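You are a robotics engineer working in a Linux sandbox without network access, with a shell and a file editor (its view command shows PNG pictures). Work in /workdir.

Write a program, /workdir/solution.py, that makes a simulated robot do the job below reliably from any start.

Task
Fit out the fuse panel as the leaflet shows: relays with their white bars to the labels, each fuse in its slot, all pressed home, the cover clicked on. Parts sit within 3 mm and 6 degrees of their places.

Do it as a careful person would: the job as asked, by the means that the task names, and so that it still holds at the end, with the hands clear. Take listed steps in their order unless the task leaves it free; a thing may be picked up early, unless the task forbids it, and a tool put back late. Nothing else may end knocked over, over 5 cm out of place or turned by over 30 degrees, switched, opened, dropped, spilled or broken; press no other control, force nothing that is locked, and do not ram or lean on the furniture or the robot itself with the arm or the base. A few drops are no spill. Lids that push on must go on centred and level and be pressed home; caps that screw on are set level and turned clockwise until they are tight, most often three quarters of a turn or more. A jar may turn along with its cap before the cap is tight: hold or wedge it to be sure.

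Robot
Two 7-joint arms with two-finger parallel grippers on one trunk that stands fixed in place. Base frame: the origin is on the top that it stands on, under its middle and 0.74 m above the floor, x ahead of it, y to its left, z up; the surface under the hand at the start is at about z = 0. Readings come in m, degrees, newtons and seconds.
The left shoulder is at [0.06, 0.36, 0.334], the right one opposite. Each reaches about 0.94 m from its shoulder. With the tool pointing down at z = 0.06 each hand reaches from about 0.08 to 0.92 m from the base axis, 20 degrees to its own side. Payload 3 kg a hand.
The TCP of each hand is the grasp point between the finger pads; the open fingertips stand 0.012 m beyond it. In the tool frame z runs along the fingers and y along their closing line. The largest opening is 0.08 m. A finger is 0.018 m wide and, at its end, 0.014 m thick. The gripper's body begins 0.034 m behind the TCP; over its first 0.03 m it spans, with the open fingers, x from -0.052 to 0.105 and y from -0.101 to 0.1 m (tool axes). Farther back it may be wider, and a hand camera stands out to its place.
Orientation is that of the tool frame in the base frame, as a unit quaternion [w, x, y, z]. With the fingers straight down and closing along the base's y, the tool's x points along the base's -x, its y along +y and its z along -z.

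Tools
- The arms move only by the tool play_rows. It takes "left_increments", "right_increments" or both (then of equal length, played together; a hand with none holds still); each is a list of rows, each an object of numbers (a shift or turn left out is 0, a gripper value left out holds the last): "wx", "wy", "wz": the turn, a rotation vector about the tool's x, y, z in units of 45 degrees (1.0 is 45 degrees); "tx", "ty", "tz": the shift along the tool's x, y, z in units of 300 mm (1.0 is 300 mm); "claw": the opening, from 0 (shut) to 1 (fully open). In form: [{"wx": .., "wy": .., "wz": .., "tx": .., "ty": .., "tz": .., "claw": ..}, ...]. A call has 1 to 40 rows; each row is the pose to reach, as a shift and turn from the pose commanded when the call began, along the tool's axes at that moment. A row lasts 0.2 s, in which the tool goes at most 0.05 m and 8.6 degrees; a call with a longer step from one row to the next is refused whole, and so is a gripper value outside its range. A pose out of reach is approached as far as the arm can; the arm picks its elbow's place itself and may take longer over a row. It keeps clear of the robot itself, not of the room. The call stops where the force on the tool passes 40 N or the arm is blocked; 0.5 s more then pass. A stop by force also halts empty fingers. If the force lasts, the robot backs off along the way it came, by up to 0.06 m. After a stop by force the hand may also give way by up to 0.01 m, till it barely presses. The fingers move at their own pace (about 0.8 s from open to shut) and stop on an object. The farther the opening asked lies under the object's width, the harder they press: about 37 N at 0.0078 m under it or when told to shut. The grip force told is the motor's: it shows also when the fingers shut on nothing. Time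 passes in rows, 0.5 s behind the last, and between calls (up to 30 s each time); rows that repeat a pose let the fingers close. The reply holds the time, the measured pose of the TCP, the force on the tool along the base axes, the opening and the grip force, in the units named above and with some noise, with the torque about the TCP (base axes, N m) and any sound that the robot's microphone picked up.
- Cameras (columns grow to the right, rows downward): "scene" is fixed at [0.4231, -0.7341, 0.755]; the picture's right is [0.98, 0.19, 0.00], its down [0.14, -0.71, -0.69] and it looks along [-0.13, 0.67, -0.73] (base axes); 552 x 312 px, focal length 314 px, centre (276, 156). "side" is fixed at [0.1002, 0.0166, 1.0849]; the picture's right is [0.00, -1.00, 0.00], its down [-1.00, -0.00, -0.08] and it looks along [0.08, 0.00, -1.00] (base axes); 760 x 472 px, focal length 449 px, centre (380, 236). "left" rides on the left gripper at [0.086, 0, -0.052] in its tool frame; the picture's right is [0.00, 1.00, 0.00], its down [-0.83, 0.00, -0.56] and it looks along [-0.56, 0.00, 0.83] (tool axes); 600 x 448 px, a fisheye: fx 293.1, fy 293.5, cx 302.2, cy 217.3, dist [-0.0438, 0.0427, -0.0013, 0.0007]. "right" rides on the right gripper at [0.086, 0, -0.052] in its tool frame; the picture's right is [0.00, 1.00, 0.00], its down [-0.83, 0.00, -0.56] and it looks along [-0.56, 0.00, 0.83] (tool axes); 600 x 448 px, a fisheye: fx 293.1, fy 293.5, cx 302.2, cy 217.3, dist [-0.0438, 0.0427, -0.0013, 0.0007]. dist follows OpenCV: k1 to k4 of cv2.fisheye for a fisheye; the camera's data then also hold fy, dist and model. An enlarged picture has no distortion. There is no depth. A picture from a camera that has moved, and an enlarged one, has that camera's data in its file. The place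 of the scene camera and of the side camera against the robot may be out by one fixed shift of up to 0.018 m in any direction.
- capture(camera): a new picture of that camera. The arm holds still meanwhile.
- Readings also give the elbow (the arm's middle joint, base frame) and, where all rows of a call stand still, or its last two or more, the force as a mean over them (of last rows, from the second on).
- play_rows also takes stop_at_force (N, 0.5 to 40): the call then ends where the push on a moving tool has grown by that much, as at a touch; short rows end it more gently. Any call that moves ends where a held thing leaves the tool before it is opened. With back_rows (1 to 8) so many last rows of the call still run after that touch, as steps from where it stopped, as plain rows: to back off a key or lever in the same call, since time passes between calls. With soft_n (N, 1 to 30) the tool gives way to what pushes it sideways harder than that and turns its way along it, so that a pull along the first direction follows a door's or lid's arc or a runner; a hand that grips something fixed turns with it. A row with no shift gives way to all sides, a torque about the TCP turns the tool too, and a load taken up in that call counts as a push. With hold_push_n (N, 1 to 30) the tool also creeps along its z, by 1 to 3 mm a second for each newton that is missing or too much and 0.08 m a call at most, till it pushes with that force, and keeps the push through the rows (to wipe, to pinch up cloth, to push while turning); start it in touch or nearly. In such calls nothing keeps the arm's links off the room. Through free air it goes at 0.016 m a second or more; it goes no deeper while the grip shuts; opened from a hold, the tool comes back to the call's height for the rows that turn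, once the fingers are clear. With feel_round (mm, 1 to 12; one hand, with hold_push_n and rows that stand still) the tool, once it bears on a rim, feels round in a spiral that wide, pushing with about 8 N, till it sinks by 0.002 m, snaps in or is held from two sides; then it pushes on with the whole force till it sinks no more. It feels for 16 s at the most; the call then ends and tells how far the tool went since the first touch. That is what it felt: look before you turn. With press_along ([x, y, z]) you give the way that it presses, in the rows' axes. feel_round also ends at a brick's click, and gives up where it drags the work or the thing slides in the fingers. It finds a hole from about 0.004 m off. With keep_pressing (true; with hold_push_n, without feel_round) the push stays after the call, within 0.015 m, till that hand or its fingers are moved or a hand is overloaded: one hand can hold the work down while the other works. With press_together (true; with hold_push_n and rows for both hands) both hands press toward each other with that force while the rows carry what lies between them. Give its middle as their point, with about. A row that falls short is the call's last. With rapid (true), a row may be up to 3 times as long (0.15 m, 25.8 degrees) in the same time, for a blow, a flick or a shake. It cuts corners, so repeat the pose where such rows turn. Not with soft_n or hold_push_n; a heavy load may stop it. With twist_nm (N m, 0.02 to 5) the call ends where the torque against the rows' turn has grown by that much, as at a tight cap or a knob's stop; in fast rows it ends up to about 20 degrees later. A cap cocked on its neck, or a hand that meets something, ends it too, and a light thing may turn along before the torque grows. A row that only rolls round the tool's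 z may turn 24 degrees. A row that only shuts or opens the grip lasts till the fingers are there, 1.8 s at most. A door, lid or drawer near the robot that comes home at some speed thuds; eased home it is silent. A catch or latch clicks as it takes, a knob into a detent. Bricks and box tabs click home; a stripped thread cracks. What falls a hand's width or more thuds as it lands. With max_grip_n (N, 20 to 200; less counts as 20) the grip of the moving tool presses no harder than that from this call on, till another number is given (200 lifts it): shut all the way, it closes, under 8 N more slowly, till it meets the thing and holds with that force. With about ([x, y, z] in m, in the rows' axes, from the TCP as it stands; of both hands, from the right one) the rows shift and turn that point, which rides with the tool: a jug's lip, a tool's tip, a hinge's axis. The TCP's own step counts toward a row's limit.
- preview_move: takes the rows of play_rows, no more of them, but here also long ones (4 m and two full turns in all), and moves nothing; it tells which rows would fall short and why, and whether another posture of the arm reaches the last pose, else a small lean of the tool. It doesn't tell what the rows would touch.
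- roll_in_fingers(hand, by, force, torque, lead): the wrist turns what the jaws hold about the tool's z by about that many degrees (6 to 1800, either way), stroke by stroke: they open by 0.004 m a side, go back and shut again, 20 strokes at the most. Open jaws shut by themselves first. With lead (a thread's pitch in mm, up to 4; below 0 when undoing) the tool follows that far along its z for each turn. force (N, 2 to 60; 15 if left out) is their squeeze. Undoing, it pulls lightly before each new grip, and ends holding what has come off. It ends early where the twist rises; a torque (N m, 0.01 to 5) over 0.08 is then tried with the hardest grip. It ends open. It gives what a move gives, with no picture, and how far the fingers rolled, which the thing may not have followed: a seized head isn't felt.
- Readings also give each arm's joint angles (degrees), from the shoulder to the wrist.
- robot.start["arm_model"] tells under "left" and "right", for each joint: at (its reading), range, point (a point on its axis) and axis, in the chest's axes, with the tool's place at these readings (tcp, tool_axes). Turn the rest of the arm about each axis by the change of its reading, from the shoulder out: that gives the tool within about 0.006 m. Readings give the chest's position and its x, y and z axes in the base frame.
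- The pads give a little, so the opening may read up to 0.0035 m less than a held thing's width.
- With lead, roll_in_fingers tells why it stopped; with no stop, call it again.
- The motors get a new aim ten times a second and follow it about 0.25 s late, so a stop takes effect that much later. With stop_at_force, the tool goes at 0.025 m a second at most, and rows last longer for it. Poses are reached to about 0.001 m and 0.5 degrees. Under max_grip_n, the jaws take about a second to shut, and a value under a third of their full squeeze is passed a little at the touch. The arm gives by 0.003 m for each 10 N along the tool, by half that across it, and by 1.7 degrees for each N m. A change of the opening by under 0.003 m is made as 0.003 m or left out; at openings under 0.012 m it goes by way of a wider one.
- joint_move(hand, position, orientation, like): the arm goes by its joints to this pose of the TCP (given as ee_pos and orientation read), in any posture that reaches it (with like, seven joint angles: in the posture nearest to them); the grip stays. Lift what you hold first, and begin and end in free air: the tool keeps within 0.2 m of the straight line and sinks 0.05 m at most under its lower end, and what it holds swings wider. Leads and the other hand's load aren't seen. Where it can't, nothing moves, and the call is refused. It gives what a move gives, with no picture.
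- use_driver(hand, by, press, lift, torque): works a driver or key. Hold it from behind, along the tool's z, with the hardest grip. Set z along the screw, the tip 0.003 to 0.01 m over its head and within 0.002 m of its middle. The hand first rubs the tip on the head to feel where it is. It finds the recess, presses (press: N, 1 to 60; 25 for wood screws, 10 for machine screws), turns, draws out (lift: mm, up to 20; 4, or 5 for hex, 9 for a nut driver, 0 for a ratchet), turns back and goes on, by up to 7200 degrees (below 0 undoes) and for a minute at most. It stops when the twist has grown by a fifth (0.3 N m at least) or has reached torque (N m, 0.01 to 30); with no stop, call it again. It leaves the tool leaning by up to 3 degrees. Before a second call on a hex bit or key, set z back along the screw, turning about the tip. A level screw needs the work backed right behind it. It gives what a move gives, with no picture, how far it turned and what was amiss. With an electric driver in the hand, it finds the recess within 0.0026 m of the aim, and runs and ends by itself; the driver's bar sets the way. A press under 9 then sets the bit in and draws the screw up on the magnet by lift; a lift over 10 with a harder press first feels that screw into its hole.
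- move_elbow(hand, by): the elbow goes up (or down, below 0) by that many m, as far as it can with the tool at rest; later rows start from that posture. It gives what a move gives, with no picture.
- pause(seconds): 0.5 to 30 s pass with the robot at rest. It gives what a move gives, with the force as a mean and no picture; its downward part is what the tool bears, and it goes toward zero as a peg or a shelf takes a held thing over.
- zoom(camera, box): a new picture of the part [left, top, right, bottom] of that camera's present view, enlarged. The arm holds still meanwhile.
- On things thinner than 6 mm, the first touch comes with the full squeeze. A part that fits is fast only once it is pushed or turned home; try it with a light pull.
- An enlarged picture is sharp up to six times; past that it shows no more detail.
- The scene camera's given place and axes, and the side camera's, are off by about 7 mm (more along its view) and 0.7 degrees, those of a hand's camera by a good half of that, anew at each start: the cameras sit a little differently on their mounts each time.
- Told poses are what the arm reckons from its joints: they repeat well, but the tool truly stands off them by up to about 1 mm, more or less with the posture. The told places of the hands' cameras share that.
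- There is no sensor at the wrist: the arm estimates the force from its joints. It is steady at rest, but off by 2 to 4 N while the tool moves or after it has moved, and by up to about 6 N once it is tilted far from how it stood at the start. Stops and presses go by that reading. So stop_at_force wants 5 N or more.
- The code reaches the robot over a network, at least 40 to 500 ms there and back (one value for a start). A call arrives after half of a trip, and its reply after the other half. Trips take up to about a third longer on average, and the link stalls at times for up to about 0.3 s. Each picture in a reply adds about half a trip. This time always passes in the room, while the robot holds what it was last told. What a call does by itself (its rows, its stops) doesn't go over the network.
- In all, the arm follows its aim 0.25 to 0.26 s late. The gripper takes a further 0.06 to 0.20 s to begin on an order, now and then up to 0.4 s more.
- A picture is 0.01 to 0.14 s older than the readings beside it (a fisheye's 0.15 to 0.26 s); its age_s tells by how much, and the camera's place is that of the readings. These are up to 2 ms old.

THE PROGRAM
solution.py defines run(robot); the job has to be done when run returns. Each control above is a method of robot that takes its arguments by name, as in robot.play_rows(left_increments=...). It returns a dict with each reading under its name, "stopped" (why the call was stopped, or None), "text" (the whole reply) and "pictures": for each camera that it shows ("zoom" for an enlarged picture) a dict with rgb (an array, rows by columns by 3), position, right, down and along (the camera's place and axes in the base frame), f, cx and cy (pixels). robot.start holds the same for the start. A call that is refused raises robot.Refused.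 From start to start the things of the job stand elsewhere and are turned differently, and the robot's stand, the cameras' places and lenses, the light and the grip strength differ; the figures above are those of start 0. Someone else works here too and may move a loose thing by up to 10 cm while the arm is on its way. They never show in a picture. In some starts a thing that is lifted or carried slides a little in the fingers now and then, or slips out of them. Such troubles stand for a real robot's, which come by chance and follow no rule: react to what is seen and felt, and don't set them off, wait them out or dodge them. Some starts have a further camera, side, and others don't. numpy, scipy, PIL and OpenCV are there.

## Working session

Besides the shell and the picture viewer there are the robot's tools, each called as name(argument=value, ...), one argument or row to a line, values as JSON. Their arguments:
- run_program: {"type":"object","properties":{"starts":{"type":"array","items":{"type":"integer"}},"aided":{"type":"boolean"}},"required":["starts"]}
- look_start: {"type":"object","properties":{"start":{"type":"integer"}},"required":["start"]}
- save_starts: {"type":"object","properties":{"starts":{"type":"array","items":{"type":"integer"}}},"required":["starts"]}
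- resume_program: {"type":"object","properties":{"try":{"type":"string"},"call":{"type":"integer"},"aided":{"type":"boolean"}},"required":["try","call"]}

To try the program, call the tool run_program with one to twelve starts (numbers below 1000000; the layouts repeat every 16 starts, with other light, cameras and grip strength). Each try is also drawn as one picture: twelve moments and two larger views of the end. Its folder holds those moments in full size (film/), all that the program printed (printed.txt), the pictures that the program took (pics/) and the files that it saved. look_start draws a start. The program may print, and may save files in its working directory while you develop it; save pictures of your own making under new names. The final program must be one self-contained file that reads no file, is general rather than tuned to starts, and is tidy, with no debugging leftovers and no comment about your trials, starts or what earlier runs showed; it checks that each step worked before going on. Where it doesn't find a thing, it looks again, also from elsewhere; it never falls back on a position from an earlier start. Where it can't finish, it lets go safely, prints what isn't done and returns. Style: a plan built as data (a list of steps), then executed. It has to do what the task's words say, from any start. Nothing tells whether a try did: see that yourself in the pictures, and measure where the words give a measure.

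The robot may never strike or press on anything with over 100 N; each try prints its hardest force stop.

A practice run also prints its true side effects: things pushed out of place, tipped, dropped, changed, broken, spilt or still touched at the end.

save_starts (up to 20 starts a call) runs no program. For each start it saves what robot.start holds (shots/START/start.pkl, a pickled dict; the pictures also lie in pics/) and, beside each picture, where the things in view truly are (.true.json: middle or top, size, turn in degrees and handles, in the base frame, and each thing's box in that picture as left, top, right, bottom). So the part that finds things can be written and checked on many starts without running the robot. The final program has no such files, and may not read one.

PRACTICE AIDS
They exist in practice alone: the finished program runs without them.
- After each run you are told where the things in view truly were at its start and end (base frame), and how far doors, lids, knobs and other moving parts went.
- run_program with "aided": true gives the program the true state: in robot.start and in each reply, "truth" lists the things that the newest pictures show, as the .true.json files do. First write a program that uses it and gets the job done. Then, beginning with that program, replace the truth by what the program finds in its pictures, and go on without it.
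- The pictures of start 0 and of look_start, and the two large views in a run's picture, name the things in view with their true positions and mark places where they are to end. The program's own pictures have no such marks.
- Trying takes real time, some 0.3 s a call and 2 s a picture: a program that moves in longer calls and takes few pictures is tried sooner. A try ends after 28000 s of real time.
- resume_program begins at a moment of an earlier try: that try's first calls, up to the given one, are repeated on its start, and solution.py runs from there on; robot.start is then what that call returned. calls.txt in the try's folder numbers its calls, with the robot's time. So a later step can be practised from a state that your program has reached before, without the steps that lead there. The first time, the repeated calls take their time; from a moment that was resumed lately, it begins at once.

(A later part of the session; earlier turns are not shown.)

```bash
cd /workdir; sed -n 315,370p src/60_job.py; cat src/00* src/20* src/40*
```

```text
            poses = {hand: tool_down(place, 90 * SIDE[hand], -45) for hand in HANDS}
            efforts = [self.rig.effort(hand, [backed(pose, 0.08), pose]) for hand, pose in poses.items()]
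            return 2 * norm(place[:2] - [x, y]) + sum(efforts)

        if self.meeting is None:
            x, y = self.scene.holder[:2, 3]
            self.meeting = min((np.array([x + ahead, across, 0.135]) for ahead in (0.02, 0.07)
                                for across in (y, y - 0.05, y + 0.05, y / 2, 0)), key=cost)
        return self.meeting

    def hold_out(self):
        """Offer the held part's head to the other hand; gives that hand's pose in the part's frame."""
        rig = self.rig
        giver, part, held, _ = self.hold
        meeting = tool_down(self.meeting_place(), -90 * SIDE[giver], -55 if part.pinched else -45)
        offer = meeting @ inv(head_grasp(held)) @ inv(held)
        self.carry([backed(offer, 0.09), offer])
        rig.slide(giver, offer)
        held = self.measure_hold()
        fingers = apply(inv(held), finger_points(rig.opening(giver)))
        beside = np.abs(fingers @ head_grasp(held)[:3, 0]) < 13 * MM
        highest = part.kind.half[2] - 6 * MM
        tips = highest if part.pinched else max([*fingers[beside, 2] + 2.3 * MM, -2 * MM])
        if tips > highest or abs(rig.opening(giver) - 2 * part.kind.half[0]) > 3 * MM:
            self.take_hold(self.hold._replace(way=ANYHOW))
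            raise Trouble(f"{part} sits badly in the {giver} hand")
        return head_grasp(held, -90 * SIDE[giver] * part.pinched, tips + FINGERTIP)

    def pass_over(self):
        """The other hand takes the part by its head."""
        rig, grasp = self.rig, self.hold_out()
        giver, part, held, _ = self.hold
        taker, width = OTHER[giver], 2 * part.kind.half[int(part.pinched)]
        tool = rig.pose(giver) @ held @ grasp
        rig.grip(taker, width + 13 * MM)
        rig.travel(taker, [backed(tool, 0.07), tool], make_room=False)
        try:
            rig.slide(taker, backed(tool, 0.03), 0.02, hold=1)
            self.check_hold()
            pose, roll = self.scene.part_on_offer(taker, part.kind, tool @ inv(grasp))
            grasp = inv(roll) @ grasp
            tool = pose @ grasp
            rig.slide(taker, tool, 0.005, hold=1, stop_at_force=TOUCH)
            self.check_hold()
            if norm(rig.pose(taker)[:3, 3] - tool[:3, 3]) > 2.5 * MM:
                raise Trouble(f"the {taker} hand was stopped short of {part}")
            if abs(rig.grip(taker, 0) - width) > 3 * MM:
                rig.grip(taker, width + 13 * MM)
                raise Trouble(f"the {taker} hand missed {part}")
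        except Trouble:
            rig.slide(taker, backed(tool, 0.1), 0.02)
            raise
        DEBUG("took", None, (rig.opening(taker), rig.force(taker), rig.force(giver)))
        rig.grip(giver, rig.opening(giver) + 13 * MM)
        self.take_hold(Hold(taker, part, inv(grasp), BY_HEAD))
        rig.slide(giver, backed(rig.aim[giver], 0.1), 0.02)
"""Fit out the fuse panel: three relays, eight fuses, then the cover.

The parts lie on their sides. One hand picks a part up across its width and
passes it to the other, which takes it by the head and presses it home. A part
that lies badly for this is first laid on the wooden holder. Everything is found
with the hand cameras, which are calibrated on the panel's slots.
"""
import colorsys
import itertools
from collections import Counter, namedtuple

import cv2
import numpy as np
from scipy import ndimage
from scipy.optimize import least_squares
from scipy.spatial.transform import Rotation

MM = 0.001
HANDS = ("left", "right")
OTHER = {"left": "right", "right": "left"}
SIDE = {"left": 1, "right": -1}


class Trouble(Exception):
    """A step did not work out."""


class Refusal(Trouble):
    """The robot would not carry out a call."""


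# ---------------------------------------------------------------- the robot's shape

FINGERTIP = 12 * MM
PAD_HALF = 8.75 * MM
FULL_OPENING = 80 * MM
CAMERA_MOUNT = shift(0.086, 0, -0.052) @ turn("y", -34.2) @ turn("z", 90)
ROBOT_POST = [box((-52, 52), (-52, 52), (0, 48)), box((-130, 72), (-30, 30), (40, 106)),
              box((-25, 25), (-25, 25), (0, 900), shift(z=0.1) @ turn("y", -12))]
FOOT_PLACES = np.array([(0.06, 0.36), (0.06, -0.36)])
ARM_FEET = [box((back, front), (-wide, wide), (0, high), shift(*place)) for place in FOOT_PLACES
            for back, front, wide, high in ((-150, 25, 94, 75), (0, 54, 62, 60), (0, 72, 36, 50),
                                            (-100, 28, 62, 280), (0, 48, 48, 280), (0, 62, 30, 280))]
SHOULDER, UPPER_ARM, ELBOW, WRIST, PALM = 2, 4, 6, 10, 13


def hand_boxes(opening):
    """The fingers and the palm in the tool frame."""
    boxes = [box((-21, 21), (-101, 101), (-100, -34))]
    for side in (0, 180):
        finger = turn("z", side) @ shift(y=opening / 2)
        boxes += [box((-9, 9), (0, 14.5), (-5.5, 12), finger), box((-10, 10), (9, 21), (-15, -5), finger),
                  box((-11, 11), (11, 26), (-34, -15), finger)]
    return boxes


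def finger_points(opening):
    """Points on the skin of both fingers in the tool frame."""
    rings = [(12, 0, 14.5), (4, 0, 14.5), (-5, 0, 15), (-14, 12, 21), (-23, 11, 26), (-33, 11, 26)]
    points = np.array([(x, y + opening / 2 / MM, z) for z, inner, outer in rings
                       for x in np.linspace(-8.75, 8.75, 5) for y in np.linspace(inner, outer, 4)
                       if abs(x) == 8.75 or y in (inner, outer)]) * MM
    return np.vstack([points, points * [1, -1, 1]])


PALM_BALLS = np.array(
    [(x, y, -46, 14) for x in (-9, 9) for y in np.linspace(-89, 89, 13)]
    + [(0, y, z, 26) for z in (-66, -86) for y in np.linspace(-78, 78, 7)]
    + [(-43, y, z, 14) for y in (-8, 8) for z in (-53, -73)]
    + [(93, 0, -63, 21), (70, 0, -75, 12), (50, 0, -83, 12), (0, 0, -130, 50), (0, 0, -165, 55)]) * MM


class Arm:
    """Kinematics of one arm; joint angles are in radians, one posture a row."""

    def __init__(self, model, chest):
        self.at = np.radians(model["at"])
        self.low, self.high = np.radians(model["range"]).T
        self.points = np.array(model["point"]) + chest
        self.axes = np.array(model["axis"]) / norm(np.array(model["axis"]))[:, None]
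        self.tool = shift(*(np.array(model["tcp"]) + chest))
        self.tool[:3, :3] = Rotation.from_matrix(np.array(model["tool_axes"]).T).as_matrix()
        likely = np.radians([(-70, 80), (-70, 50), (-70, 90), (80, 165), (-90, 90), (10, 100), (-200, 110)])
        cramped = np.radians([(-80, 80), (-20, 30), (-90, 90), (150, 170), (-150, 150), (-25, 20), (-200, 110)])
        self.seeds = np.vstack([np.random.default_rng(0).uniform(*r.T, (48, 7)) for r in (likely, cramped)])

    def chain(self, q):
        """Points and axes of the joints, and the tool's pose."""
        T = np.tile(np.eye(4), (len(q), 1, 1))
        points, axes = [], []
        for k in range(7):
            points.append(T[:, :3, :3] @ self.points[k] + T[:, :3, 3])
            axes.append(T[:, :3, :3] @ self.axes[k])
            step = np.tile(np.eye(4), (len(q), 1, 1))
            step[:, :3, :3] = Rotation.from_rotvec(np.outer(q[:, k] - self.at[k], self.axes[k])).as_matrix()
            step[:, :3, 3] = self.points[k] - step[:, :3, :3] @ self.points[k]
            T = T @ step
        return np.stack(points, 1), np.stack(axes, 1), T @ self.tool

    def solve(self, goal, q, rounds=40):
        """Postures near q that put the tool at goal, and which of them do."""
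        spare = np.radians(2)
        for _ in range(rounds):
            points, axes, T = self.chain(q)
            wrong = Rotation.from_matrix(goal[:3, :3] @ np.swapaxes(T[:, :3, :3], 1, 2)).as_rotvec()
            error = np.c_[goal[:3, 3] - T[:, :3, 3], 0.3 * wrong]
            if norm(error).max() < 0.2 * MM:
                break
            J = np.concatenate([np.cross(axes, T[:, None, :3, 3] - points), 0.3 * axes], 2)
            ease = np.clip(np.minimum(q - self.low, self.high - q) / 0.5, 0.05, 1)[:, :, None]
            damped = np.swapaxes(J, 1, 2) @ (ease * J) + 2e-4 * np.eye(6)
            step = (ease * J @ np.linalg.solve(damped, error[:, :, None]))[:, :, 0]
            step /= np.maximum(1, np.abs(step).max(1, keepdims=True) / 0.5)
            q = np.clip(q + step, self.low + spare, self.high - spare)
        return q, norm(error) < 1 * MM

    def strain(self, q):
        """A cost that grows near the ends of the joints' ranges, and as the elbow stretches."""
        room = np.degrees(np.minimum(q - self.low, self.high - q))
        ends = np.maximum(0, 1 - room / [25, 25, 25, 14, 25, 25, 30]) ** 2 + np.maximum(0, 2 - room / 3.5)
        return ends.sum(-1) + np.maximum(0, 2 - np.degrees(q[..., 3]) / 25) ** 2 * 3

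    def balls(self, q):
        """Balls (x, y, z, radius) round the links from the foot on, and the tool's pose."""
        points, axes, T = self.chain(q)
        shoulder, upper, elbow, wrist = points[:, 1], points[:, 2], points[:, 3], points[:, 4]
        fore = wrist + axes[:, 4] * ((elbow - wrist) * axes[:, 4]).sum(1, keepdims=True)
        head = apply(T, [(0, 0, -0.207), (0, 0, -0.25)])
        chain = [(shoulder * [1, 1, h], 0.057) for h in (0.4, 0.7)]
        chain += [(shoulder + axes[:, 1] * side * 0.06, 0.07) for side in (1, -1)]
        chain += [(shoulder + (upper - shoulder) * a, 0.07) for a in (0.35, 0.7)] + [(elbow, 0.1)]
        chain += [(fore + (wrist - fore) * a, 0.07) for a in (0.15, 0.45, 0.72)]
        chain += [(wrist, 0.085), (head[:, 0], 0.055), (head[:, 1], 0.05)]
        return np.stack([np.c_[middle, np.full(len(q), r)] for middle, r in chain], 1), T


def box_gap(boxes, balls):
    """The least gap between the boxes and a set of balls, for each posture."""
    return (distance_to(boxes, balls[..., :3]) - balls[..., 3]).min(1)


def foot_gap(middles, radii):
    """How far a hand's balls keep outside the ring round either arm's foot that the robot won't let them enter."""
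    gaps = norm(middles[..., None, :2] - FOOT_PLACES).min(-1) - radii - 0.102
    return (gaps + np.maximum(middles[..., 2] - 0.2, 0)).min(1)


def ball_gap(a, b):
    """The least gap between two sets of balls, for each posture."""
    return (norm(a[:, :, None, :3] - b[:, None, :, :3]) - a[:, :, None, 3] - b[:, None, :, 3]).min((1, 2))


# ---------------------------------------------------------------- moving and looking

PARKED = np.radians([30, -63, -56, 117, -50, 103, -49])
ROOM_WANTED = np.array([0.025, 0.02, 0.04])
CRAMPED = 0.035


class Rig:
    """The robot with what it was last told and read, and ways for its arms round the obstacles."""

    def __init__(self, robot, obstacles):
        self.robot, self.obstacles = robot, obstacles
        self.read = dict(robot.start)
        chest = np.array(self.read["chest position"])
        self.arm = {h: Arm(robot.start["arm_model"][h], chest) for h in HANDS}
        self.lens = {h: robot.start["pictures"][h] for h in HANDS}
        self.aim = {h: self.pose(h) for h in HANDS}
        self.camera_fix = {h: np.eye(4) for h in HANDS}
        self.load = {h: np.zeros((0, 4)) for h in HANDS}
        self.unreached = {h: [] for h in HANDS}
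        self.snaps = 0
        self.random = np.random.default_rng(1)

    def call(self, name, **arguments):
        try:
            reply = getattr(self.robot, name)(**arguments)
        except self.robot.Refused as refusal:
            raise Refusal(f"{name} was refused: {refusal}") from None
        self.read.update(reply)
        self.snaps += any(sound in reply["text"] for sound in ("snap", "click"))
        return reply

    def pose(self, hand):
        T = shift(*self.read[hand + "_ee_pos"])
        T[:3, :3] = Rotation.from_quat(np.roll(self.read[hand + "_orientation"], -1)).as_matrix()
        return T

    def joints(self, hand):
        return np.radians(self.read[hand + "_joint angles"])

    def opening(self, hand):
        return self.read[hand + "_opening"]

    def force(self, hand):
        return np.array(self.read[hand + "_ft_force"])

    # ---- straight moves

    def rows(self, hand, goal, step, opening=None, hold=0):
        way = untwist(inv(self.aim[hand]) @ goal)
        count = int(max(1, np.ceil(norm(way[:3]) / step), np.ceil(np.degrees(norm(way[3:])) / 7)))
        count = min(count, 40 - hold)
        units = way / ([0.3] * 3 + [np.pi / 4] * 3)
        claw = {} if opening is None else {"claw": float(opening / FULL_OPENING)}
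        return [{**dict(zip(("tx", "ty", "tz", "wx", "wy", "wz"), (units * min(1, k / count)).tolist())), **claw}
                for k in range(1, count + hold + 1)]

    def slide(self, hand, goal, step=0.03, opening=None, hold=0, **options):
        """Move the tool along a straight line."""
        start = self.aim[hand]
        reply = self.call("play_rows", **{hand + "_increments": self.rows(hand, goal, step, opening, hold)},
                          **options)
        self.aim[hand] = goal.copy()
        if reply["stopped"] and "on the row's line" in reply["text"]:
            way = untwist(inv(start) @ goal)
            done = untwist(inv(start) @ self.pose(hand))[:3] @ way[:3] / max(way[:3] @ way[:3], 1e-12)
            self.aim[hand] = start @ twist(way * np.clip(done, 0, 1))
        elif reply["stopped"] or "short" in reply["text"]:
            self.aim[hand] = self.pose(hand)
        return reply

    def preview(self, hand, goal):
        return self.call("preview_move", **{hand + "_increments": self.rows(hand, goal, 1)[-1:]})["text"]

    def grip(self, hand, opening):
        self.slide(hand, self.aim[hand], opening=opening)
        return self.opening(hand)

    # ---- postures

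    def balls(self, hand, q):
        """Balls round the arm, the hand and its load, for each posture."""
        links, T = self.arm[hand].balls(q)
        reach = self.opening(hand) / 2 + 0.012
        tips = [(0, side * reach, z, 0.017) for side in (-1, 1) for z in (0.002, -0.022)]
        own = np.vstack([PALM_BALLS, tips, self.load[hand]])
        radii = np.broadcast_to(own[:, 3:], (len(q), len(own), 1))
        return np.concatenate([links, np.concatenate([apply(T, own[:, :3]), radii], 2)], 1)

    def room_from_body(self, hand, balls):
        """How far the arm keeps from the robot's body and from itself, less what the robot wants to spare."""
        arm = balls[:, ELBOW:balls.shape[1] - len(self.load[hand])]
        shoulder = self.balls(OTHER[hand], PARKED[None])[:, :UPPER_ARM]
        palm = balls[:, PALM:PALM + len(PALM_BALLS)]
        return np.min([box_gap(ARM_FEET + ROBOT_POST, arm), ball_gap(arm, shoulder),
                       foot_gap(palm[..., :3], palm[..., 3]),
                       ball_gap(balls[:, :UPPER_ARM + 1], arm[:, WRIST - ELBOW:]) - 0.025], 0)

    def rooms(self, hand, q):
        """For each posture, the room from the table and the things, from the body and from the other arm."""
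        balls = self.balls(hand, q)
        moving = balls[:, ELBOW:]
        things = np.minimum(box_gap(self.obstacles(), moving), (moving[..., 2] - moving[..., 3]).min(1))
        other = self.balls(OTHER[hand], self.joints(OTHER[hand])[None])[:, SHOULDER:]
        return np.c_[things, self.room_from_body(hand, balls), ball_gap(moving, other)]

    def postures(self, hand, poses):
        """Postures for the first pose from which the tool can go on through the others.

        Gives (cost, postures along the poses), the cheapest first.
        """
        arm, now = self.arm[hand], self.joints(hand)
        q, good = arm.solve(poses[-1], np.vstack([now, arm.seeds]))
        path = [q[good]]
        for pose in poses[-2::-1]:
            if not len(path[0]):
                return []
            q, good = arm.solve(pose, path[0], 25)
            good &= np.abs(q - path[0]).max(1) < 1.2
            path = [p[good] for p in [q] + path]
        if not len(path[0]):
            return []
        cost, things, body = 0.15 * np.abs(path[0] - now).max(1), np.inf, np.inf
        for q in path:
            balls = self.balls(hand, q)
            things = np.minimum(things, box_gap(self.obstacles(), balls[:, ELBOW:PALM]))
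            body = np.minimum(body, self.room_from_body(hand, balls))
            low = np.maximum(0, 0.5 - balls[:, ELBOW, 2]) * 4 + np.maximum(0, 0.2 - balls[:, WRIST, 2]) * 10
            cost = cost + (arm.strain(q) + low) / len(path)
        cost += np.maximum(0, 1 - things / 0.04) ** 2 + 2 * np.maximum(0, 1 - body / CRAMPED) ** 2
        return [(cost[k], np.array([q[k] for q in path])) for k in np.argsort(cost)
                if things[k] > 0.003 and body[k] > -0.002]

    def effort(self, hand, poses):
        """The cost of the best posture for these poses; infinite where the hand can't get to the first."""
        options = self.postures(hand, poses)
        if not options or self.rooms(hand, options[0][1][:1])[0, 0] < 0.005:
            return np.inf
        return options[0][0] + 3 * sum(any(alike(pose, T, 0.015, 10) for pose in poses) for T in self.unreached[hand])

    # ---- moves by the joints

    def route(self, hand, goal):
        """Postures that lead to the goal posture: a tree grows from either end until they meet."""
        arm, ends = self.arm[hand], np.array([self.joints(hand), goal])
        rooms, places = self.rooms(hand, ends), arm.chain(ends)[2][:, :3, 3]

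        def free(a, b):
            share = np.linspace(0, 1, int(np.abs(b - a).max() / 0.07) + 4)
            q = a + np.outer(share, b - a)
            tcp = arm.chain(q)[2][:, :3, 3]
            if (norm(tcp - tcp[0] - np.outer(share, tcp[-1] - tcp[0])).max() > 0.15
                    or tcp[:, 2].min() < min(tcp[0, 2], tcp[-1, 2]) - 0.035):
                return False
            near_the_ends = (rooms + 0.1 * norm(tcp[:, None] - places)[..., None]).min(1)
            return (self.rooms(hand, q) >= np.minimum(ROOM_WANTED, near_the_ends) - 0.003).all()

        def shortened(path):
            if len(path) < 2:
                return []
            k = next(k for k in range(len(path) - 1, 0, -1) if k == 1 or free(path[0], path[k]))
            return [path[k]] + shortened(path[k:])

        if free(*ends):
            return [goal]
        trees = [[ends[0]]], [[ends[1]]]
        for k in range(900):
            target = self.random.normal(ends[0] + self.random.uniform() * (ends[1] - ends[0]), 0.15 + k / 900)
            branch = min(trees[k % 2], key=lambda path: norm(path[-1] - target))
            way = np.clip(target, arm.low + 0.12, arm.high - 0.12) - branch[-1]
            q = branch[-1] + way * min(1, self.random.uniform(0.2, 1.6) / norm(way))
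            if free(branch[-1], q):
                trees[k % 2].append(branch + [q])
                other = min(trees[1 - k % 2], key=lambda path: norm(path[-1] - q))
                if free(q, other[-1]):
                    path = branch + [q] + other[::-1]
                    return shortened(path[::-1] if k % 2 else path)
        return None

    def joint_move(self, hand, q, T=None, halvings=3):
        """Go to a posture, in halves if the whole move is refused; gives the reason of a stop."""
        T = self.arm[hand].chain(q[None])[2][0] if T is None else T
        quaternion = np.roll(Rotation.from_matrix(T[:3, :3]).as_quat(), 1)
        try:
            stopped = self.call("joint_move", hand=hand, position=T[:3, 3].tolist(),
                                orientation=quaternion.tolist(), like=np.degrees(q).tolist())["stopped"]
        except Refusal:
            if not halvings or halvings == 3 and "no clear posture" in self.preview(hand, T):
                raise
            return (self.joint_move(hand, (self.joints(hand) + q) / 2, None, halvings - 1)
                    or self.joint_move(hand, q, T, halvings - 1))
        self.aim[hand] = self.pose(hand) if stopped else T.copy()
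        return stopped

    def go(self, hand, goal, T=None):
        """Go round the obstacles to a posture; tells whether it got there. From a knock it draws back."""
        way = self.route(hand, goal)
        for k, q in enumerate(way or []):
            before = self.joints(hand)
            try:
                stopped = self.joint_move(hand, q, T if k == len(way) - 1 else None)
            except Refusal:
                return False
            if stopped and "left the tool" in stopped:
                raise Trouble(f"the {hand} hand lost its load")
            if stopped:
                self.unreached[hand].append(self.arm[hand].chain(goal[None])[2][0])
                self.joint_move(hand, before)
                return False
        return way is not None

    def park(self, hand):
        """Take the arm out to its side; tells whether it is there."""
        place = self.arm[hand].chain(PARKED[None])[2][0, :3, 3]
        return norm(self.pose(hand)[:3, 3] - place) < 0.03 or any(self.go(hand, PARKED) for _ in range(3))

    def travel(self, hand, poses, make_room=True):
        """Go to the first of the poses, in a posture from which the tool can slide on to the last."""
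        paths = []
        for _, path in self.postures(hand, poses):
            if all(np.abs(path[0] - other[0]).max() > 0.35 for other in paths):
                paths.append(path)
        for attempt, path in enumerate(paths[:1] + paths[:4]):
            rooms = self.rooms(hand, np.vstack([np.linspace(self.joints(hand), path[0], 8)[2:], path]))
            if make_room and (attempt or rooms[:, 2].min() < 0.07):
                self.park(OTHER[hand])
            cramped = len(poses) > 1 and (rooms[6:, 1].min() < CRAMPED or self.arm[hand].strain(path).max() > 0.3)
            if self.go(hand, path[0], poses[0]):
                outlook = self.preview(hand, poses[-1]) if cramped else ""
                if "short" not in outlook:
                    return
                if "no clear posture" in outlook and (attempt or "other arm" not in outlook):
                    break
        self.unreached[hand].append(poses[-1])
        raise Trouble(f"no way for the {hand} arm")

    # ---- the hands' cameras

    def hand_boxes(self):
        return [b for h in HANDS for b in placed(self.pose(h), hand_boxes(self.opening(h)))]

    def camera(self, hand):
        return View(self.lens[hand], self.pose(hand) @ CAMERA_MOUNT @ self.camera_fix[hand])

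    def look(self, hand, target=None, radius=None):
        """A picture from the hand's camera: all of it, or enlarged round a ball."""
        if target is None:
            data = self.call("capture", camera=hand)["pictures"][hand]
        else:
            whole = self.camera(hand)
            reach = whole.data["f"] * radius / norm(target - whole.eye)
            size = np.array(whole.rgb.shape[1::-1])
            middle = np.clip(whole.pixels(target), 10, size - 10)
            edges = np.r_[np.maximum(middle - reach, 0), np.minimum(middle + reach, size)]
            data = self.call("zoom", camera=hand, box=np.round(edges).astype(int).tolist())["pictures"]["zoom"]
        told = shift(*data["position"])
        told[:3, :3] = Rotation.from_matrix(np.array([data["right"], data["down"], data["along"]]).T).as_matrix()
        view = View(data, told @ self.camera_fix[hand])
        view.hand, view.told, view.tool, view.hand_boxes = hand, told, self.pose(hand), self.hand_boxes()
        return view


def looking_at(target, yaw, tilt, distance):
    """The tool's pose that has the target in the middle of the picture."""
    camera = tool_down((0, 0, 0), yaw, tilt) @ CAMERA_MOUNT
    return tool_down(target - camera[:3, 2] * distance - camera[:3, 3], yaw, tilt)
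```

```bash
cd /workdir; cat src/50* src/35*; ls runs | tail -5; ls runs/* | tail -30
```

```text
# ---------------------------------------------------------------- finding the things

OVERVIEWS = [[(0.36, y) for y in (0.40, 0.13, -0.40, -0.13)],
             [(0.25, 0.27), (0.42, 0.0), (0.42, 0.45), (0.25, -0.27), (0.42, -0.5)],
             [(0.42, 0.27), (0.22, 0.1), (0.42, -0.27), (0.22, -0.1)]]
LEVEL = [5 * MM, 5 * MM, MM, 0.2, 0.2, 3]
OUTLOOKS = [(180, 34), (180, 12), (90, 15), (-90, 15), (0, 20), (135, 25), (-135, 25), (45, 20), (-45, 20),
            (0, 2), (35, 2), (-35, 2)]


class Scene:
    """What is known of the things on the table, and the looking that keeps it up to date."""

    def __init__(self, robot):
        self.rig = Rig(robot, self.boxes)
        self.panel = self.holder = self.cover = None
        self.surroundings, self.clutter = UNSEEN_ROOM, []
        self.loose, self.seated = [], []
        self.survey_views, self.false_spots, self.lost_at = [], [], None
        self.overviews_taken = 0

    def boxes(self, without=None):
        boxes = ROBOT_POST + ARM_FEET + self.surroundings + self.clutter
        for T, own in ((self.panel, PANEL_BOXES), (self.holder, HOLDER.boxes), (self.cover, COVER_BOXES)):
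            boxes = boxes + (placed(T, own) if T is not None and own is not without else [])
        return boxes + [b for part in self.loose + self.seated if part is not without for b in part.boxes()]

    def blockers(self, view, without=None):
        return grown(view.hand_boxes, 1.5 * MM) + grown(self.boxes(without), -0.5 * MM)

    def overviews(self):
        """Whole pictures from above, each time from other places."""
        views = []
        for x, y in OVERVIEWS[self.overviews_taken % len(OVERVIEWS)]:
            hand = "left" if y >= 0 else "right"
            self.rig.park(OTHER[hand])
            try:
                self.rig.travel(hand, [looking_at(np.array([x, y, 0]), 180, 34, 0.43)])
            except Trouble as trouble:
                print("No overview from here:", trouble)
                continue
            views.append(self.rig.look(hand))
        self.overviews_taken += 1
        if not views:
            raise Trouble("no overview could be taken")
        return views

    def sees(self, hand, target, radius):
        """Whether the hand's camera has a steep and open view of the place."""
        camera = self.rig.camera(hand)
        way = camera.eye - target
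        if not 0.15 < norm(way) < 0.55 or way[2] < 0.82 * norm(way):
            return False
        around = target + grid(0.7 * radius, 0.7 * radius)
        other = self.rig.balls(OTHER[hand], self.rig.joints(OTHER[hand])[None])[0]
        blockers = self.rig.hand_boxes() + [(shift(*ball[:3]), np.full(3, ball[3])) for ball in other[UPPER_ARM:PALM]]
        return camera.shows(camera.pixels(around), 12).all() and not hidden(blockers, camera.eye, around).any()

    def outlooks(self, target, radius):
        """Bring a camera to bear on a place, from ever other sides; gives the hand each time."""
        hands = sorted(HANDS, key=lambda hand: -SIDE[hand] * target[1])
        yield from [hand for hand in hands if self.sees(hand, target, radius)][:1]
        for yaw, tilt in OUTLOOKS:
            pose = looking_at(target, yaw, tilt, 0.36)
            for hand in hands:
                if norm(self.rig.camera(hand).eye - (pose @ CAMERA_MOUNT)[:3, 3]) < 0.08:
                    break
                if self.rig.effort(hand, [pose]) < 1.3:
                    try:
                        self.rig.travel(hand, [pose])
                    except Trouble:
                        continue
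                    if self.sees(hand, target, radius / 4):
                        yield hand
                    break

    def close_ups(self, target, radius, most):
        """Enlarged pictures of a place, one after another, from different sides."""
        return (self.rig.look(hand, target, radius) for hand in itertools.islice(self.outlooks(target, radius), most))

    # ---- the large things

    def find_the_panel(self, views):
        guesses = [raised(T, PANEL_TOP) @ turn("z", yaw) for T in grey_rectangles(views) for yaw in (90, -90)]
        light = mosaic(views, PANEL_TOP)[..., 0]

        def label_contrast(T):
            lines = apply(T, [[(x, y, 0) for y in np.linspace(-0.08, 0.08, 30)] for x in (-0.046, -0.02)])
            values = sample(light, (lines[..., 1::-1] - CHART[0, 0, ::-1]) / CELL)
            return np.median(values[0] - values[1])

        for T in sorted(guesses, key=lambda T: abs(label_contrast(T @ turn("z", 180))) - label_contrast(T))[:3]:
            for view in self.close_ups(T[:3, 3], 0.13, 2):
                share, pose = find_panel(view, PANEL, T, 18 * MM, view.hand_boxes)
                DEBUG("find_panel", view, (share, T[:3, 3]), PANEL, pose, view.hand_boxes)
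                if share > 0.8:
                    return pose
        raise Trouble("the panel was not found")

    def calibrate(self, panel):
        """Look at the panel from all round with each hand, and work out how the cameras sit."""
        seen = []
        for hand in HANDS:
            self.rig.park(OTHER[hand])
            for yaws in ((180, 150, -150), (90, 120), (0, 45), (-90, -120)):
                poses = (looking_at(panel[:3, 3], yaw * SIDE[hand], tilt, 0.25) for yaw in yaws for tilt in (5, 30))
                pose = next((pose for pose in poses if self.rig.effort(hand, [pose]) < 1.3), None)
                if pose is None:
                    continue
                try:
                    self.rig.travel(hand, [pose])
                except Trouble:
                    continue
                view = self.rig.look(hand, panel[:3, 3], 0.115)
                share, found = find_panel(view, PANEL, panel, 20 * MM, view.hand_boxes)
                if share > 0.8:
                    seen.append((hand, view.told, inv(view.camera) @ found))
            if sum(h == hand for h, _, _ in seen) < 2:
                raise Trouble(f"the {hand} camera has too few views of the panel")

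        def unpack(v):
            level = shift(v[0], v[1], PANEL_TOP) @ turn("z", np.degrees(v[2]))
            return level, dict(zip(HANDS, v[3:15].reshape(2, 6))), dict(zip(HANDS, v[15:].reshape(2, 3)))

        def misses(v):
            level, fixes, offsets = unpack(v)
            views = [untwist(inv(shift(*offsets[h]) @ level) @ told @ twist(fixes[h]) @ found) for h, told, found in seen]
            return np.r_[np.ravel(views / np.repeat([0.5 * MM, 0.003], 3)),
                         v[3:15] / np.tile(np.repeat([5 * MM, 0.008], 3), 2), v[15:] / (0.7 * MM)]

        guess = np.r_[panel[:2, 3], np.radians(heading(panel[:3, 0])), np.zeros(18)]
        self.panel, fixes, _ = unpack(least_squares(misses, guess, loss="soft_l1", x_scale=MM).x)
        self.rig.camera_fix = {hand: twist(fixes[hand]) for hand in HANDS}

    def find_the_holder(self, views):
        for T in wooden_rectangles(views):
            for view in self.close_ups(T[:3, 3], 0.14, 3):
                poses = [T @ turn("z", yaw + more) for yaw in range(0, 360, 90) for more in np.arange(-6, 6.1, 1.5)]
                share, pose = match(view, HOLDER, poses, grid(16 * MM, 2 * MM), LEVEL, view.hand_boxes)
                DEBUG("holder", view, (share, untwist(inv(T) @ pose)), HOLDER, pose, view.hand_boxes)
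                if share > 0.6:
                    self.holder = levelled(pose, HOLDER_TOP)
                    return
        if self.holder is None:
            raise Trouble("the holder was not found")

    def cover_near(self, view, T):
        """The cover's pose if it is seen near T; it may also rest on something, or lean on it."""
        blockers = grown(view.hand_boxes, MM)
        poses = [spun(T, yaw) for yaw in np.arange(-6, 6.1, 1.5)]
        fits = [match(view, COVER, poses, grid(16 * MM, 2 * MM), LEVEL, blockers)]
        if fits[0][0] < 0.8:
            poses = [spun(pose, yaw) for pose in [T] + tipped(T, (8, 16, 24)) for yaw in range(-12, 13, 4)]
            fits.append(match_aloft(view, COVER, poses, 0.04, blockers, 5))
            for doubt, angle in ((16 * MM, 4), (6 * MM, 1.5)):
                pose = fits[-1][1]
                fits.append(match_aloft(view, COVER, [pose] + tipped(pose, [angle]), doubt, blockers, 5))
        share, pose = best_of(fits)
        DEBUG("cover", view, ([f[0] for f in fits], pose[:3, 3], untwist(inv(T) @ pose)), COVER, pose, blockers)
        return pose if share > 0.65 else None

    def find_the_cover(self, guesses):
        for T in guesses:
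            for view in self.close_ups(T[:3, 3], 0.16, 3):
                self.cover = self.cover_near(view, T)
                if self.cover is not None:
                    return True
        return False

    def search_for_the_cover(self, views):
        guesses = [raised(T, self.level_at(T[:3, 3]) + COVER_TOP) for T in grey_rectangles(views)]
        if not self.find_the_cover(sorted(guesses, key=lambda T: norm(T[:2, 3] - self.panel[:2, 3]) < 0.06)[:4]):
            raise Trouble("the cover was not found")

    def locate_the_cover(self):
        """Find the cover if its place isn't known: first round where it was left or lost, then all over the table."""
        if self.cover is None:
            level = self.level_at(self.lost_at[:3, 3]) + COVER_TOP
            if not self.find_the_cover([levelled(self.lost_at, min(level, self.lost_at[2, 3]))]):
                self.search_for_the_cover(self.overviews())

    def survey(self):
        """Find the panel, calibrate the cameras on it, and find the other large things."""
        self.survey_views += self.overviews()
        views = self.survey_views
        if self.panel is None:
            self.calibrate(self.find_the_panel(views))
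        for view in views:
            view.camera = view.told @ self.rig.camera_fix[view.hand]
        self.find_the_holder(views)
        self.search_for_the_cover(views)
        self.surroundings = (placed(shift(*self.panel[:2, 3]), ROOM_ROUND_PANEL) + leaflet_boxes(views)
                             + tray_boxes(views))
        self.clutter = clutter_boxes(oddness(views, self.boxes()))

    # ---- the parts

    def tops(self):
        """The boxes on which a part may lie, other than the table."""
        things = ((self.holder, HOLDER.boxes), (self.panel, PANEL_BOXES), (self.cover, COVER_BOXES))
        return [placed(T, boxes)[0] for T, boxes in things if T is not None]

    def level_at(self, place):
        """The height of what a part would lie on at this place."""
        return max([middle[2, 3] + half[2] for middle, half in self.tops()
                    if distance_to([(middle, half)], np.r_[place[:2], middle[2, 3]]) < 0], default=0.0)

    def identify(self, view, place, kinds, reach):
        """The part that lies within reach of this place, if one is seen: on its side, else anyhow, else leaning."""
        level = self.level_at(place)
        blockers = near(self.blockers(view), np.r_[place[:2], level], 0.06) + view.hand_boxes

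        def resting(kind, place, rests, reach):
            poses = [kind.resting(place, level, turn("z", yaw) @ rest) for rest in rests for yaw in range(0, 360, 6)]
            return (*match(view, kind.shape, poses, grid(reach, MM), None, blockers), kind)

        def leaning(kind, T):
            T = shift(*(view.eye - T[:3, 3]) / norm(view.eye - T[:3, 3]) * 12 * MM) @ T
            poses = [spun(pose, yaw) for pose in [T] + tipped(T, (15, 30, 45)) for yaw in (-12, 0, 12)]
            _, T = match_aloft(view, kind.shape, poses, 16 * MM, blockers, 6)
            share, T = match_aloft(view, kind.shape, [T] + tipped(T, (5, 10)), 6 * MM, blockers, 6)
            return share - 0.12, T, kind

        fits = [resting(kind, place, kind.rests[:1], reach) for kind in kinds]
        if best_of(fits)[0] < 0.78:
            fits += [resting(kind, place, kind.rests[1:], reach) for kind in kinds]
        if 0.28 < best_of(fits)[0] < 0.78:
            _, pose, kind = best_of(fits)
            fits.append(resting(kind, pose[:3, 3], kind.rests, 6 * MM))
        if 0.28 < best_of(fits)[0] < 0.7:
            fits += [leaning(kind, pose) for _, pose, kind in sorted(fits, key=lambda fit: -fit[0])[:3]]
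        share, pose, kind = best_of(fits)
        in_sight, in_all = (len(kind.shape.outline(view, pose, boxes)[0]) for boxes in (blockers, ()))
        DEBUG("identify", view, ([(round(f[0], 2), f[2].name[0]) for f in fits], pose[:3, 3].round(3).tolist(), in_sight, in_all, colour_of(view, kind, pose, blockers)), kind, pose, blockers)
        if share < 0.55 or in_sight < 0.45 * in_all:
            return None
        return Part(kind, pose, colour_of(view, kind, pose, blockers))

    def examine(self, place, kinds):
        """Look closely at a place, from other sides too while it isn't clear, and list the part that lies there."""
        middle = np.r_[place[:2], self.level_at(place) + 8 * MM]
        for k, view in enumerate(self.close_ups(middle, 0.048, 4)):
            part = self.identify(view, place, kinds, 17 * MM)
            if part is None and (k or not hidden(self.boxes(), view.eye, middle + grid(0.02, 0.02)).any()):
                break
            if part is not None and part.colour is not None:
                if all(norm(part.pose[:3, 3] - other.pose[:3, 3]) > 12 * MM for other in self.loose + self.seated):
                    self.loose.append(part)
                    return
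                break
        self.false_spots.append(place[:2])

    def stock(self):
        return Counter((part.kind, part.colour) for part in self.loose + self.seated)

    def missing(self):
        return list(WANTED - self.stock())

    def likely_places(self, views):
        """The odd spots in these pictures, the likeliest for a missing part first."""
        spots = [(merit - 0.25 * (top is not None), place) for top in [None] + self.tops()
                 for merit, place in odd_spots(oddness(views, self.boxes(), top))]
        if self.lost_at is not None:
            spots += [(0.15, place[:2]) for place in self.lost_at[:3, 3] + grid(0.03, 0.03)]

        def doubt(spot):
            merit, place = spot
            if self.lost_at is None:
                astray = max(0, abs(place[1] - self.holder[1, 3] + 0.1) - 0.4)
            else:
                astray = min(norm(place - self.lost_at[:2, 3]), 0.4)
            return 2 * astray + 0.4 * sum(norm(place - other) < 0.02 for other in self.false_spots) - merit

        return [place for _, place in sorted(spots, key=doubt)
                if distance_to(self.surroundings[:len(ROOM_ROUND_PANEL)], np.r_[place, 0.01]) > 0.02]

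    def find_parts(self, views, spare):
        """Examine odd spots until all the parts are listed, but at most `spare` more than parts are missing."""
        surplus = self.stock() - WANTED
        self.loose = [part for part in self.loose if (part.kind, part.colour) not in surplus]
        places, count = self.likely_places(views), sum((WANTED - self.stock()).values())
        for place in sorted(places[:count], key=lambda place: place[1]) + places[count:count + spare]:
            kinds = [kind for kind in (FUSE, RELAY) if any(kind is wanted for wanted, _ in self.missing())]
            if kinds and all(distance_to(part.boxes(), np.r_[place, part.pose[2, 3]]) > 5 * MM for part in self.loose):
                self.examine(place, kinds)

    def find_all_parts(self):
        """Look for the parts that are missing: first round where one was lost, then all over the table."""
        if self.missing() and self.lost_at is not None:
            for hand in itertools.islice(self.outlooks(np.r_[self.lost_at[:2, 3], 0.02], 0.1), 2):
                self.find_parts([self.rig.look(hand)], 1)
                if not self.missing():
                    break
        if self.missing():
            views = self.overviews()
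            self.find_the_holder(views)
            self.find_parts(views, 10)
        if self.missing():
            raise Trouble("not found: " + ", ".join(f"a {colour} {kind.name}" for kind, colour in self.missing()))
        self.lost_at = None

    # ---- close looks from where a hand is

    def look_again(self, hand, part):
        """Bring a resting part's pose up to date; tells whether it was seen where it should be."""
        view = self.rig.look(hand, apply(part.pose, [0, 0, -5 * MM]), 0.036)
        blockers = self.blockers(view, part)
        share, pose = match(view, part.kind.shape, [spun(part.pose, yaw) for yaw in range(-9, 10, 3)],
                            grid(6 * MM, 0.6 * MM), None, blockers)
        DEBUG("hover", view, (share, untwist(inv(part.pose) @ pose)), part.kind, pose, blockers)
        if share < 0.5 or colour_of(view, part.kind, pose, blockers) not in (None, part.colour):
            return False
        part.pose = spun(shift(*(pose - part.pose)[:2, 3]) @ part.pose, heading((pose @ inv(part.pose))[:3, 0]))
        return True

    def in_hand(self, view, shape, held, rolls, step):
        """The share of edges found and a held thing's pose; it may have slid on the pads and turned between them."""
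        blockers = grown(view.hand_boxes, 0.5 * MM)

        def fit(held, rolls, pitches, doubt):
            poses = [view.tool @ spun(held, pitch * step, "y") @ roll for pitch in pitches for roll in rolls]
            share, pose = match_aloft(view, shape, poses, doubt, blockers)
            return share, inv(view.tool) @ pose

        fits = [fit(held, rolls[:1], range(-2, 3), 4 * MM)]
        if fits[0][0] < 0.8:
            _, rough = fit(held, rolls, np.arange(-10, 11) * 1.7, 12 * MM)
            fits.append(fit(rough, rolls, range(-2, 3), 4 * MM))
        DEBUG("in_hand", view, ([f[0] for f in fits], untwist(inv(held) @ best_of(fits)[1])), shape, view.tool @ best_of(fits)[1], blockers)
        return best_of(fits)

    def part_in_hand(self, hand, kind, held):
        """A held part's pose in the tool frame."""
        view = self.rig.look(hand, apply(self.rig.pose(hand) @ held, [0, 0, -6 * MM]), 0.034)
        share, held = self.in_hand(view, kind.shape, held, kind.rolls if abs(held[2, 2]) < 0.7 else kind.rolls[:1], 3)
        if share < 0.55:
            raise Trouble(f"the {kind.name} can't be made out in the {hand} hand")
        return held

    def part_on_offer(self, hand, kind, pose):
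        """The pose of the part that the other hand holds out, and by how much it is rolled against `pose`."""
        view = self.rig.look(hand, apply(pose, [0, 0, -3 * MM]), 0.032)
        blockers = grown(view.hand_boxes, MM)
        fits = [(*match_aloft(view, kind.shape, [pose @ roll], 6 * MM, blockers), roll) for roll in kind.rolls]
        share, found, roll = best_of(fits)
        DEBUG("taker", view, ([f[0] for f in fits], untwist(inv(pose @ roll) @ found)), kind, found, blockers)
        if share < 0.6:
            raise Trouble(f"the {hand} hand can't make out the {kind.name}")
        return found, roll

    def slot_seen(self, hand, slot, carried):
        """A slot's pose as this hand's camera has it, looking past the carried boxes."""
        view = self.rig.look(hand, (self.panel @ slot)[:3, 3], 0.062)
        parts = [part.boxes()[0] for part in self.seated + self.loose]
        blockers = grown(view.hand_boxes + placed(view.tool, carried) + parts, 1.5 * MM)
        share, panel = find_panel(view, PANEL, self.panel, 4 * MM, blockers)
        DEBUG("panel", view, (share, untwist(inv(self.panel @ slot) @ panel @ slot)), PANEL, panel, blockers)
        if share < 0.6:
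            raise Trouble("the slot can't be made out")
        return panel @ slot

    def height_in_slot(self, view, kind, slot):
        """How far a part stands above its seat in this slot; None if no such part is seen there."""
        seat = self.panel @ slot @ kind.seat
        blockers = [b for b in self.blockers(view) if norm(b[0][:3, 3] - seat[:3, 3]) > 0.02]
        poses = [raised(seat, height) for height in np.arange(-2, 12) * MM]
        share, pose = match(view, kind.shape, poses, grid(2 * MM, 0.5 * MM), [MM, MM, 3 * MM, 1, 1, 1], blockers)
        DEBUG("in_slot", view, (share, untwist(inv(seat) @ pose)), kind, pose, blockers)
        return pose[2, 3] - seat[2, 3] if share > 0.6 else None

    def cover_over_panel(self, hand, held):
        """The held cover's pose in the tool frame, and the panel's pose as seen through it."""
        view = self.rig.look(hand)
        share, held = self.in_hand(view, COVER, held, [np.eye(4)], 1.5)
        if share < 0.55:
            raise Trouble("the cover can't be made out in the hand")
        blockers = grown(view.hand_boxes + placed(view.tool @ held, [HANDLE]), MM)
        share, panel = find_panel(view, FULL_PANEL, self.panel, 4 * MM, blockers)
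        DEBUG("cover_panel", view, (share, untwist(inv(self.panel) @ panel)), FULL_PANEL, panel, blockers)
        return held, panel if share > 0.45 else self.panel


# ---------------------------------------------------------------- the things of the job

PANEL_TOP = 33 * MM
FUSE_SLOTS = [shift(-22 * MM, (80.5 - 23 * k) * MM) for k in range(8)]
RELAY_SLOTS = [shift(31 * MM, (60 - 60 * k) * MM) for k in range(3)]


def flat(x, y, T=np.eye(4)):
    return box(x, y, (0, 0), T)


LABELS = ([(flat((-19.1, -15.9), (-14.1, 14.1), slot @ shift(z=0.5 * MM)), 1) for slot in RELAY_SLOTS]
          + [(flat((-54, -38), (-92, 92), shift(z=0.6 * MM)), 1)])
PANEL = Shape([], (
    [(flat((x - 4.85, x + 4.55), (-1.2, 1.2), slot), -1) for slot in FUSE_SLOTS for x in (-8.1, 8.1)]
    + [(flat((x - 4, x + 3.7), (y - 1.2, y + 1.2), slot), -1) for slot in RELAY_SLOTS
       for x, y in ((-8.4, 0), (0, 8.4), (0, -8.4))]
    + [(flat((6.7, 9.05), (-3.85, 3.85), slot), -1) for slot in RELAY_SLOTS] + LABELS), 4 * MM)


def rod(a, b, radius, z):
    """A box round a level rod from a to b (mm)."""
    way = np.subtract(b, a)
    return box((0, norm(way)), (-radius, radius), z, shift(*np.multiply(a, MM)) @ turn("z", heading(way)))


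CABLE = [(58, -55), (100, -57), (120, -72), (139, -100), (148, -150)]
PANEL_BOXES = ([box((-56, 56), (-98, 98), (-8, 0)), box((-60, 60), (-102, 102), (-33, -8)),
                box((-11, 11), (-126, 126), (-33, -28)), box((-7, 7), (-122, 122), (-33, -23)),
                box((132, 170), (-183, -148), (-33, -5)), box((170, 186), (-176, -156), (-33, -25))]
               + [rod(a, b, 10, (-33, -11)) for a, b in zip(CABLE, CABLE[1:])])
HOLDER_TOP = 18 * MM
HOLDER = Shape([(box((-93, 93), (-88, 88), (-18, 0)), 0.8 * MM)],
               [(flat((x - 12.5, x + 12.5), (y - 1.5, y + 1.5)), -1) for x in (-66, -4) for y in (-63, -21, 21, 63)]
               + [(flat((49.5, 74.5), (y - 10, y + 10)), -1) for y in (-60, 0, 60)], 4 * MM)
COVER_TOP, COVER_TRAVEL = 43 * MM, 8 * MM
COVER_SEAT = shift(z=COVER_TOP - COVER_TRAVEL)
HANDLE = box((-32, 32), (-9, 9), (0, 15.5))
COVER = Shape([(box((-101.8, 101.8), (-59.8, 59.8), (-2.95, -2.75)), 0), (HANDLE, 1.5 * MM)], step=3 * MM)
COVER_BOXES = [box((-102, 102), (-60, 60), (-43, 0)), HANDLE]
TRAY_BOXES = [box((-66, 66), (-66, 66), (0, 38))]
LEAFLET_WIDTH, LEAFLET_LEAN = 415, 27
UNSEEN_ROOM = [box((0, 900), (-900, 900), (0, 130)), box((570, 900), (-900, 900), (0, 280)),
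               box((690, 1200), (-1500, 1500), (0, 1200))]
ROOM_ROUND_PANEL = [box((415, 900), (-1500, 1500), (0, 1200)), box((220, 900), (-1500, -560), (0, 290)),
                    box((220, 900), (580, 1500), (0, 290))]


class Kind:
    """A fuse or a relay. Its frame is that of its slot, moved to the middle of its body.

    It fits its slot in any of its `turns`, is easily mistaken for its `rolls`, and may lie in any of its `rests`.
    """

    def __init__(self, name, body, radius, legs, marks, gap, turns, rolls, rests):
        self.name, self.half = name, np.array(body) * MM / 2
        self.seat = shift(z=self.half[2] + gap * MM)
        self.turns = [turn("z", degrees) for degrees in turns]
        self.rolls = [turn("z", degrees) for degrees in rolls]
        self.rests = [turn("x", about_x) @ turn("z", about_z) for about_x, about_z in rests]
        self.body, self.radius, self.marks = box(*np.outer(body, [-0.5, 0.5])), radius * MM, marks
        self.legs = [box(*leg) for leg in legs]
        self.shape = Shape([(self.body, self.radius)] + [(leg, 0) for leg in self.legs], marks, 1.5 * MM)
        self.leg_room = box(*np.c_[np.min(legs, 0)[:, 0], np.max(legs, 0)[:, 1]])
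        self.corners = np.vstack([corners(b) for b in self.shape.boxes])
        self.tips = np.array([0, 0, self.corners[:, 2].min()])
        self.travel = -apply(self.seat, self.tips)[2]

    def resting(self, place, level, R):
        """The pose, turned by R, in which it touches the level at that place."""
        return shift(*place[:2], level - apply(R, self.corners)[:, 2].min()) @ R

    def uprightness(self, T):
        """By how many degrees it is from lying on a side that it can be passed on from."""
        up = np.abs(T[2, :3])
        return np.degrees(np.arccos(min(1, up[1] if self is FUSE else up[:2].max())))


FUSE = Kind("fuse", (29, 9, 21), 0.85, [((x - 3.95, x + 3.95), (-0.4, 0.4), (-23, -10.5)) for x in (-8.15, 8.15)],
            marks=[], gap=0.3, turns=(0, 180), rolls=(0,), rests=[(-90, 0), (-90, 90), (180, 0)])
RELAY = Kind("relay", (27.8, 27.8, 25.2), 0.6,
             [((x - 3.15, x + 3.15), (y - 0.4, y + 0.4), (-24, -12.6)) for x, y in ((-8.4, 0), (0, 8.4), (0, -8.4))]
             + [((7.6, 8.4), (-3.15, 3.15), (-24, -12.6))],
             marks=[(flat((-12.3, -8.3), (-11.9, 11.9), shift(z=12.7 * MM)), 1)], gap=1.1, turns=(0,),
             rolls=(0, 90, 180, 270), rests=[(-90, 0), (-90, 90), (-90, 180), (-90, 270), (180, 0), (0, 0)])

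RELAY_COLOURS = ("grey", "grey", "brown")
FUSE_COLOURS = ("blue", "green", "yellow", "red", "orange", "yellow", "blue", "green")
# Each row is filled from its far end, so that no part is carried over its fitted neighbours.
FITTINGS = ([(RELAY, colour, slot) for colour, slot in zip(RELAY_COLOURS, RELAY_SLOTS)][::-1]
            + [(FUSE, colour, slot) for colour, slot in zip(FUSE_COLOURS, FUSE_SLOTS)][::-1])
WANTED = Counter((kind, colour) for kind, colour, _ in FITTINGS)
FULL_PANEL = Shape([(placed(slot @ kind.seat, [kind.body])[0], kind.radius) for kind, _, slot in FITTINGS],
                   LABELS + [(placed(slot @ kind.seat, [mark])[0], sign)
                             for kind, _, slot in FITTINGS for mark, sign in kind.marks], 3 * MM)


def find_panel(view, shape, T, doubt, blockers):
    """The share of edges found and the panel's pose as this picture has it, within `doubt` (m) of T."""
    poses = [T @ turn("z", yaw) for yaw in np.linspace(-1, 1, 5) * doubt / (6 * MM)]
    return match_aloft(view, shape, poses, doubt, blockers)


HUES = {"red": (-20, 9), "orange": (13, 31), "yellow": (36, 66), "green": (105, 160), "blue": (200, 250)}


def colour_name(kind, rgb, is_side):
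    """The name of a face's colour, or None. A side mirrors the table and so looks warmer."""
    if kind is RELAY:
        warmth = np.log((rgb[0] + 6) / (rgb[2] + 6)) - 0.3 * is_side
        return "brown" if warmth > 0.35 else "grey" if warmth < 0.13 and rgb[0] < 230 else None
    hue, saturation, _ = colorsys.rgb_to_hsv(*rgb)
    hue = (hue * 360 + 60) % 360 - 60
    return next((name for name, (low, high) in HUES.items() if low < hue < high and saturation > 0.45), None)


def colour_of(view, kind, T, blockers):
    """A part's colour by its upper face, or by a side where glare hides it; None if no face tells."""
    blurred, to_eye = cv2.blur(view.rgb, (5, 5)), view.eye - T[:3, 3]
    for axis, sign in sorted(itertools.product(range(3), (1, -1)), key=lambda face: -face[1] * T[2, face[0]]):
        points = apply(T, np.roll(np.insert(grid(0.8, 0.4)[:, :2], 0, sign, 1), axis, 1) * kind.half)
        points = points[~hidden([*blockers, *placed(T, kind.legs)], view.eye, points)]
        if len(points) >= 8 and sign * T[:3, axis] @ to_eye > 0.25 * norm(to_eye):
            name = colour_name(kind, np.median(sample(blurred, view.pixels(points)), 0), sign * T[2, axis] < 0.6)
            if name is not None:
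                return name
    return None


class Part:
    """A fuse or a relay, and where it was last seen. A `pinched` fuse goes to its slot held by its flat faces."""

    def __init__(self, kind, pose, colour):
        self.kind, self.pose, self.colour = kind, pose, colour
        self.setbacks, self.drags, self.pinched, self.home = Counter(), 0, False, False

    def __str__(self):
        return f"the {self.colour} {self.kind.name}"

    def boxes(self):
        return placed(self.pose, [self.kind.body, self.kind.leg_room])


024_start73
024_start74
024_start75
024_start77
024_start78
d085_in_hand.jpg
d086_panel.jpg
d087_in_slot.jpg
d088_hover.jpg
d089_identify.jpg
d090_hover.jpg
d091_in_hand.jpg
d092_taker.jpg
d093_in_hand.jpg
d094_panel.jpg
d095_in_slot.jpg
d096_hover.jpg
d097_in_hand.jpg
d098_taker.jpg
d099_in_hand.jpg
d100_panel.jpg
d101_in_slot.jpg
d102_cover.jpg
d103_in_hand.jpg
d104_cover_panel.jpg
d105_in_hand.jpg
d106_cover_panel.jpg
d107_cover.jpg
film
film.png
log.pkl
log.txt
pics
printed.txt
solution.py
```

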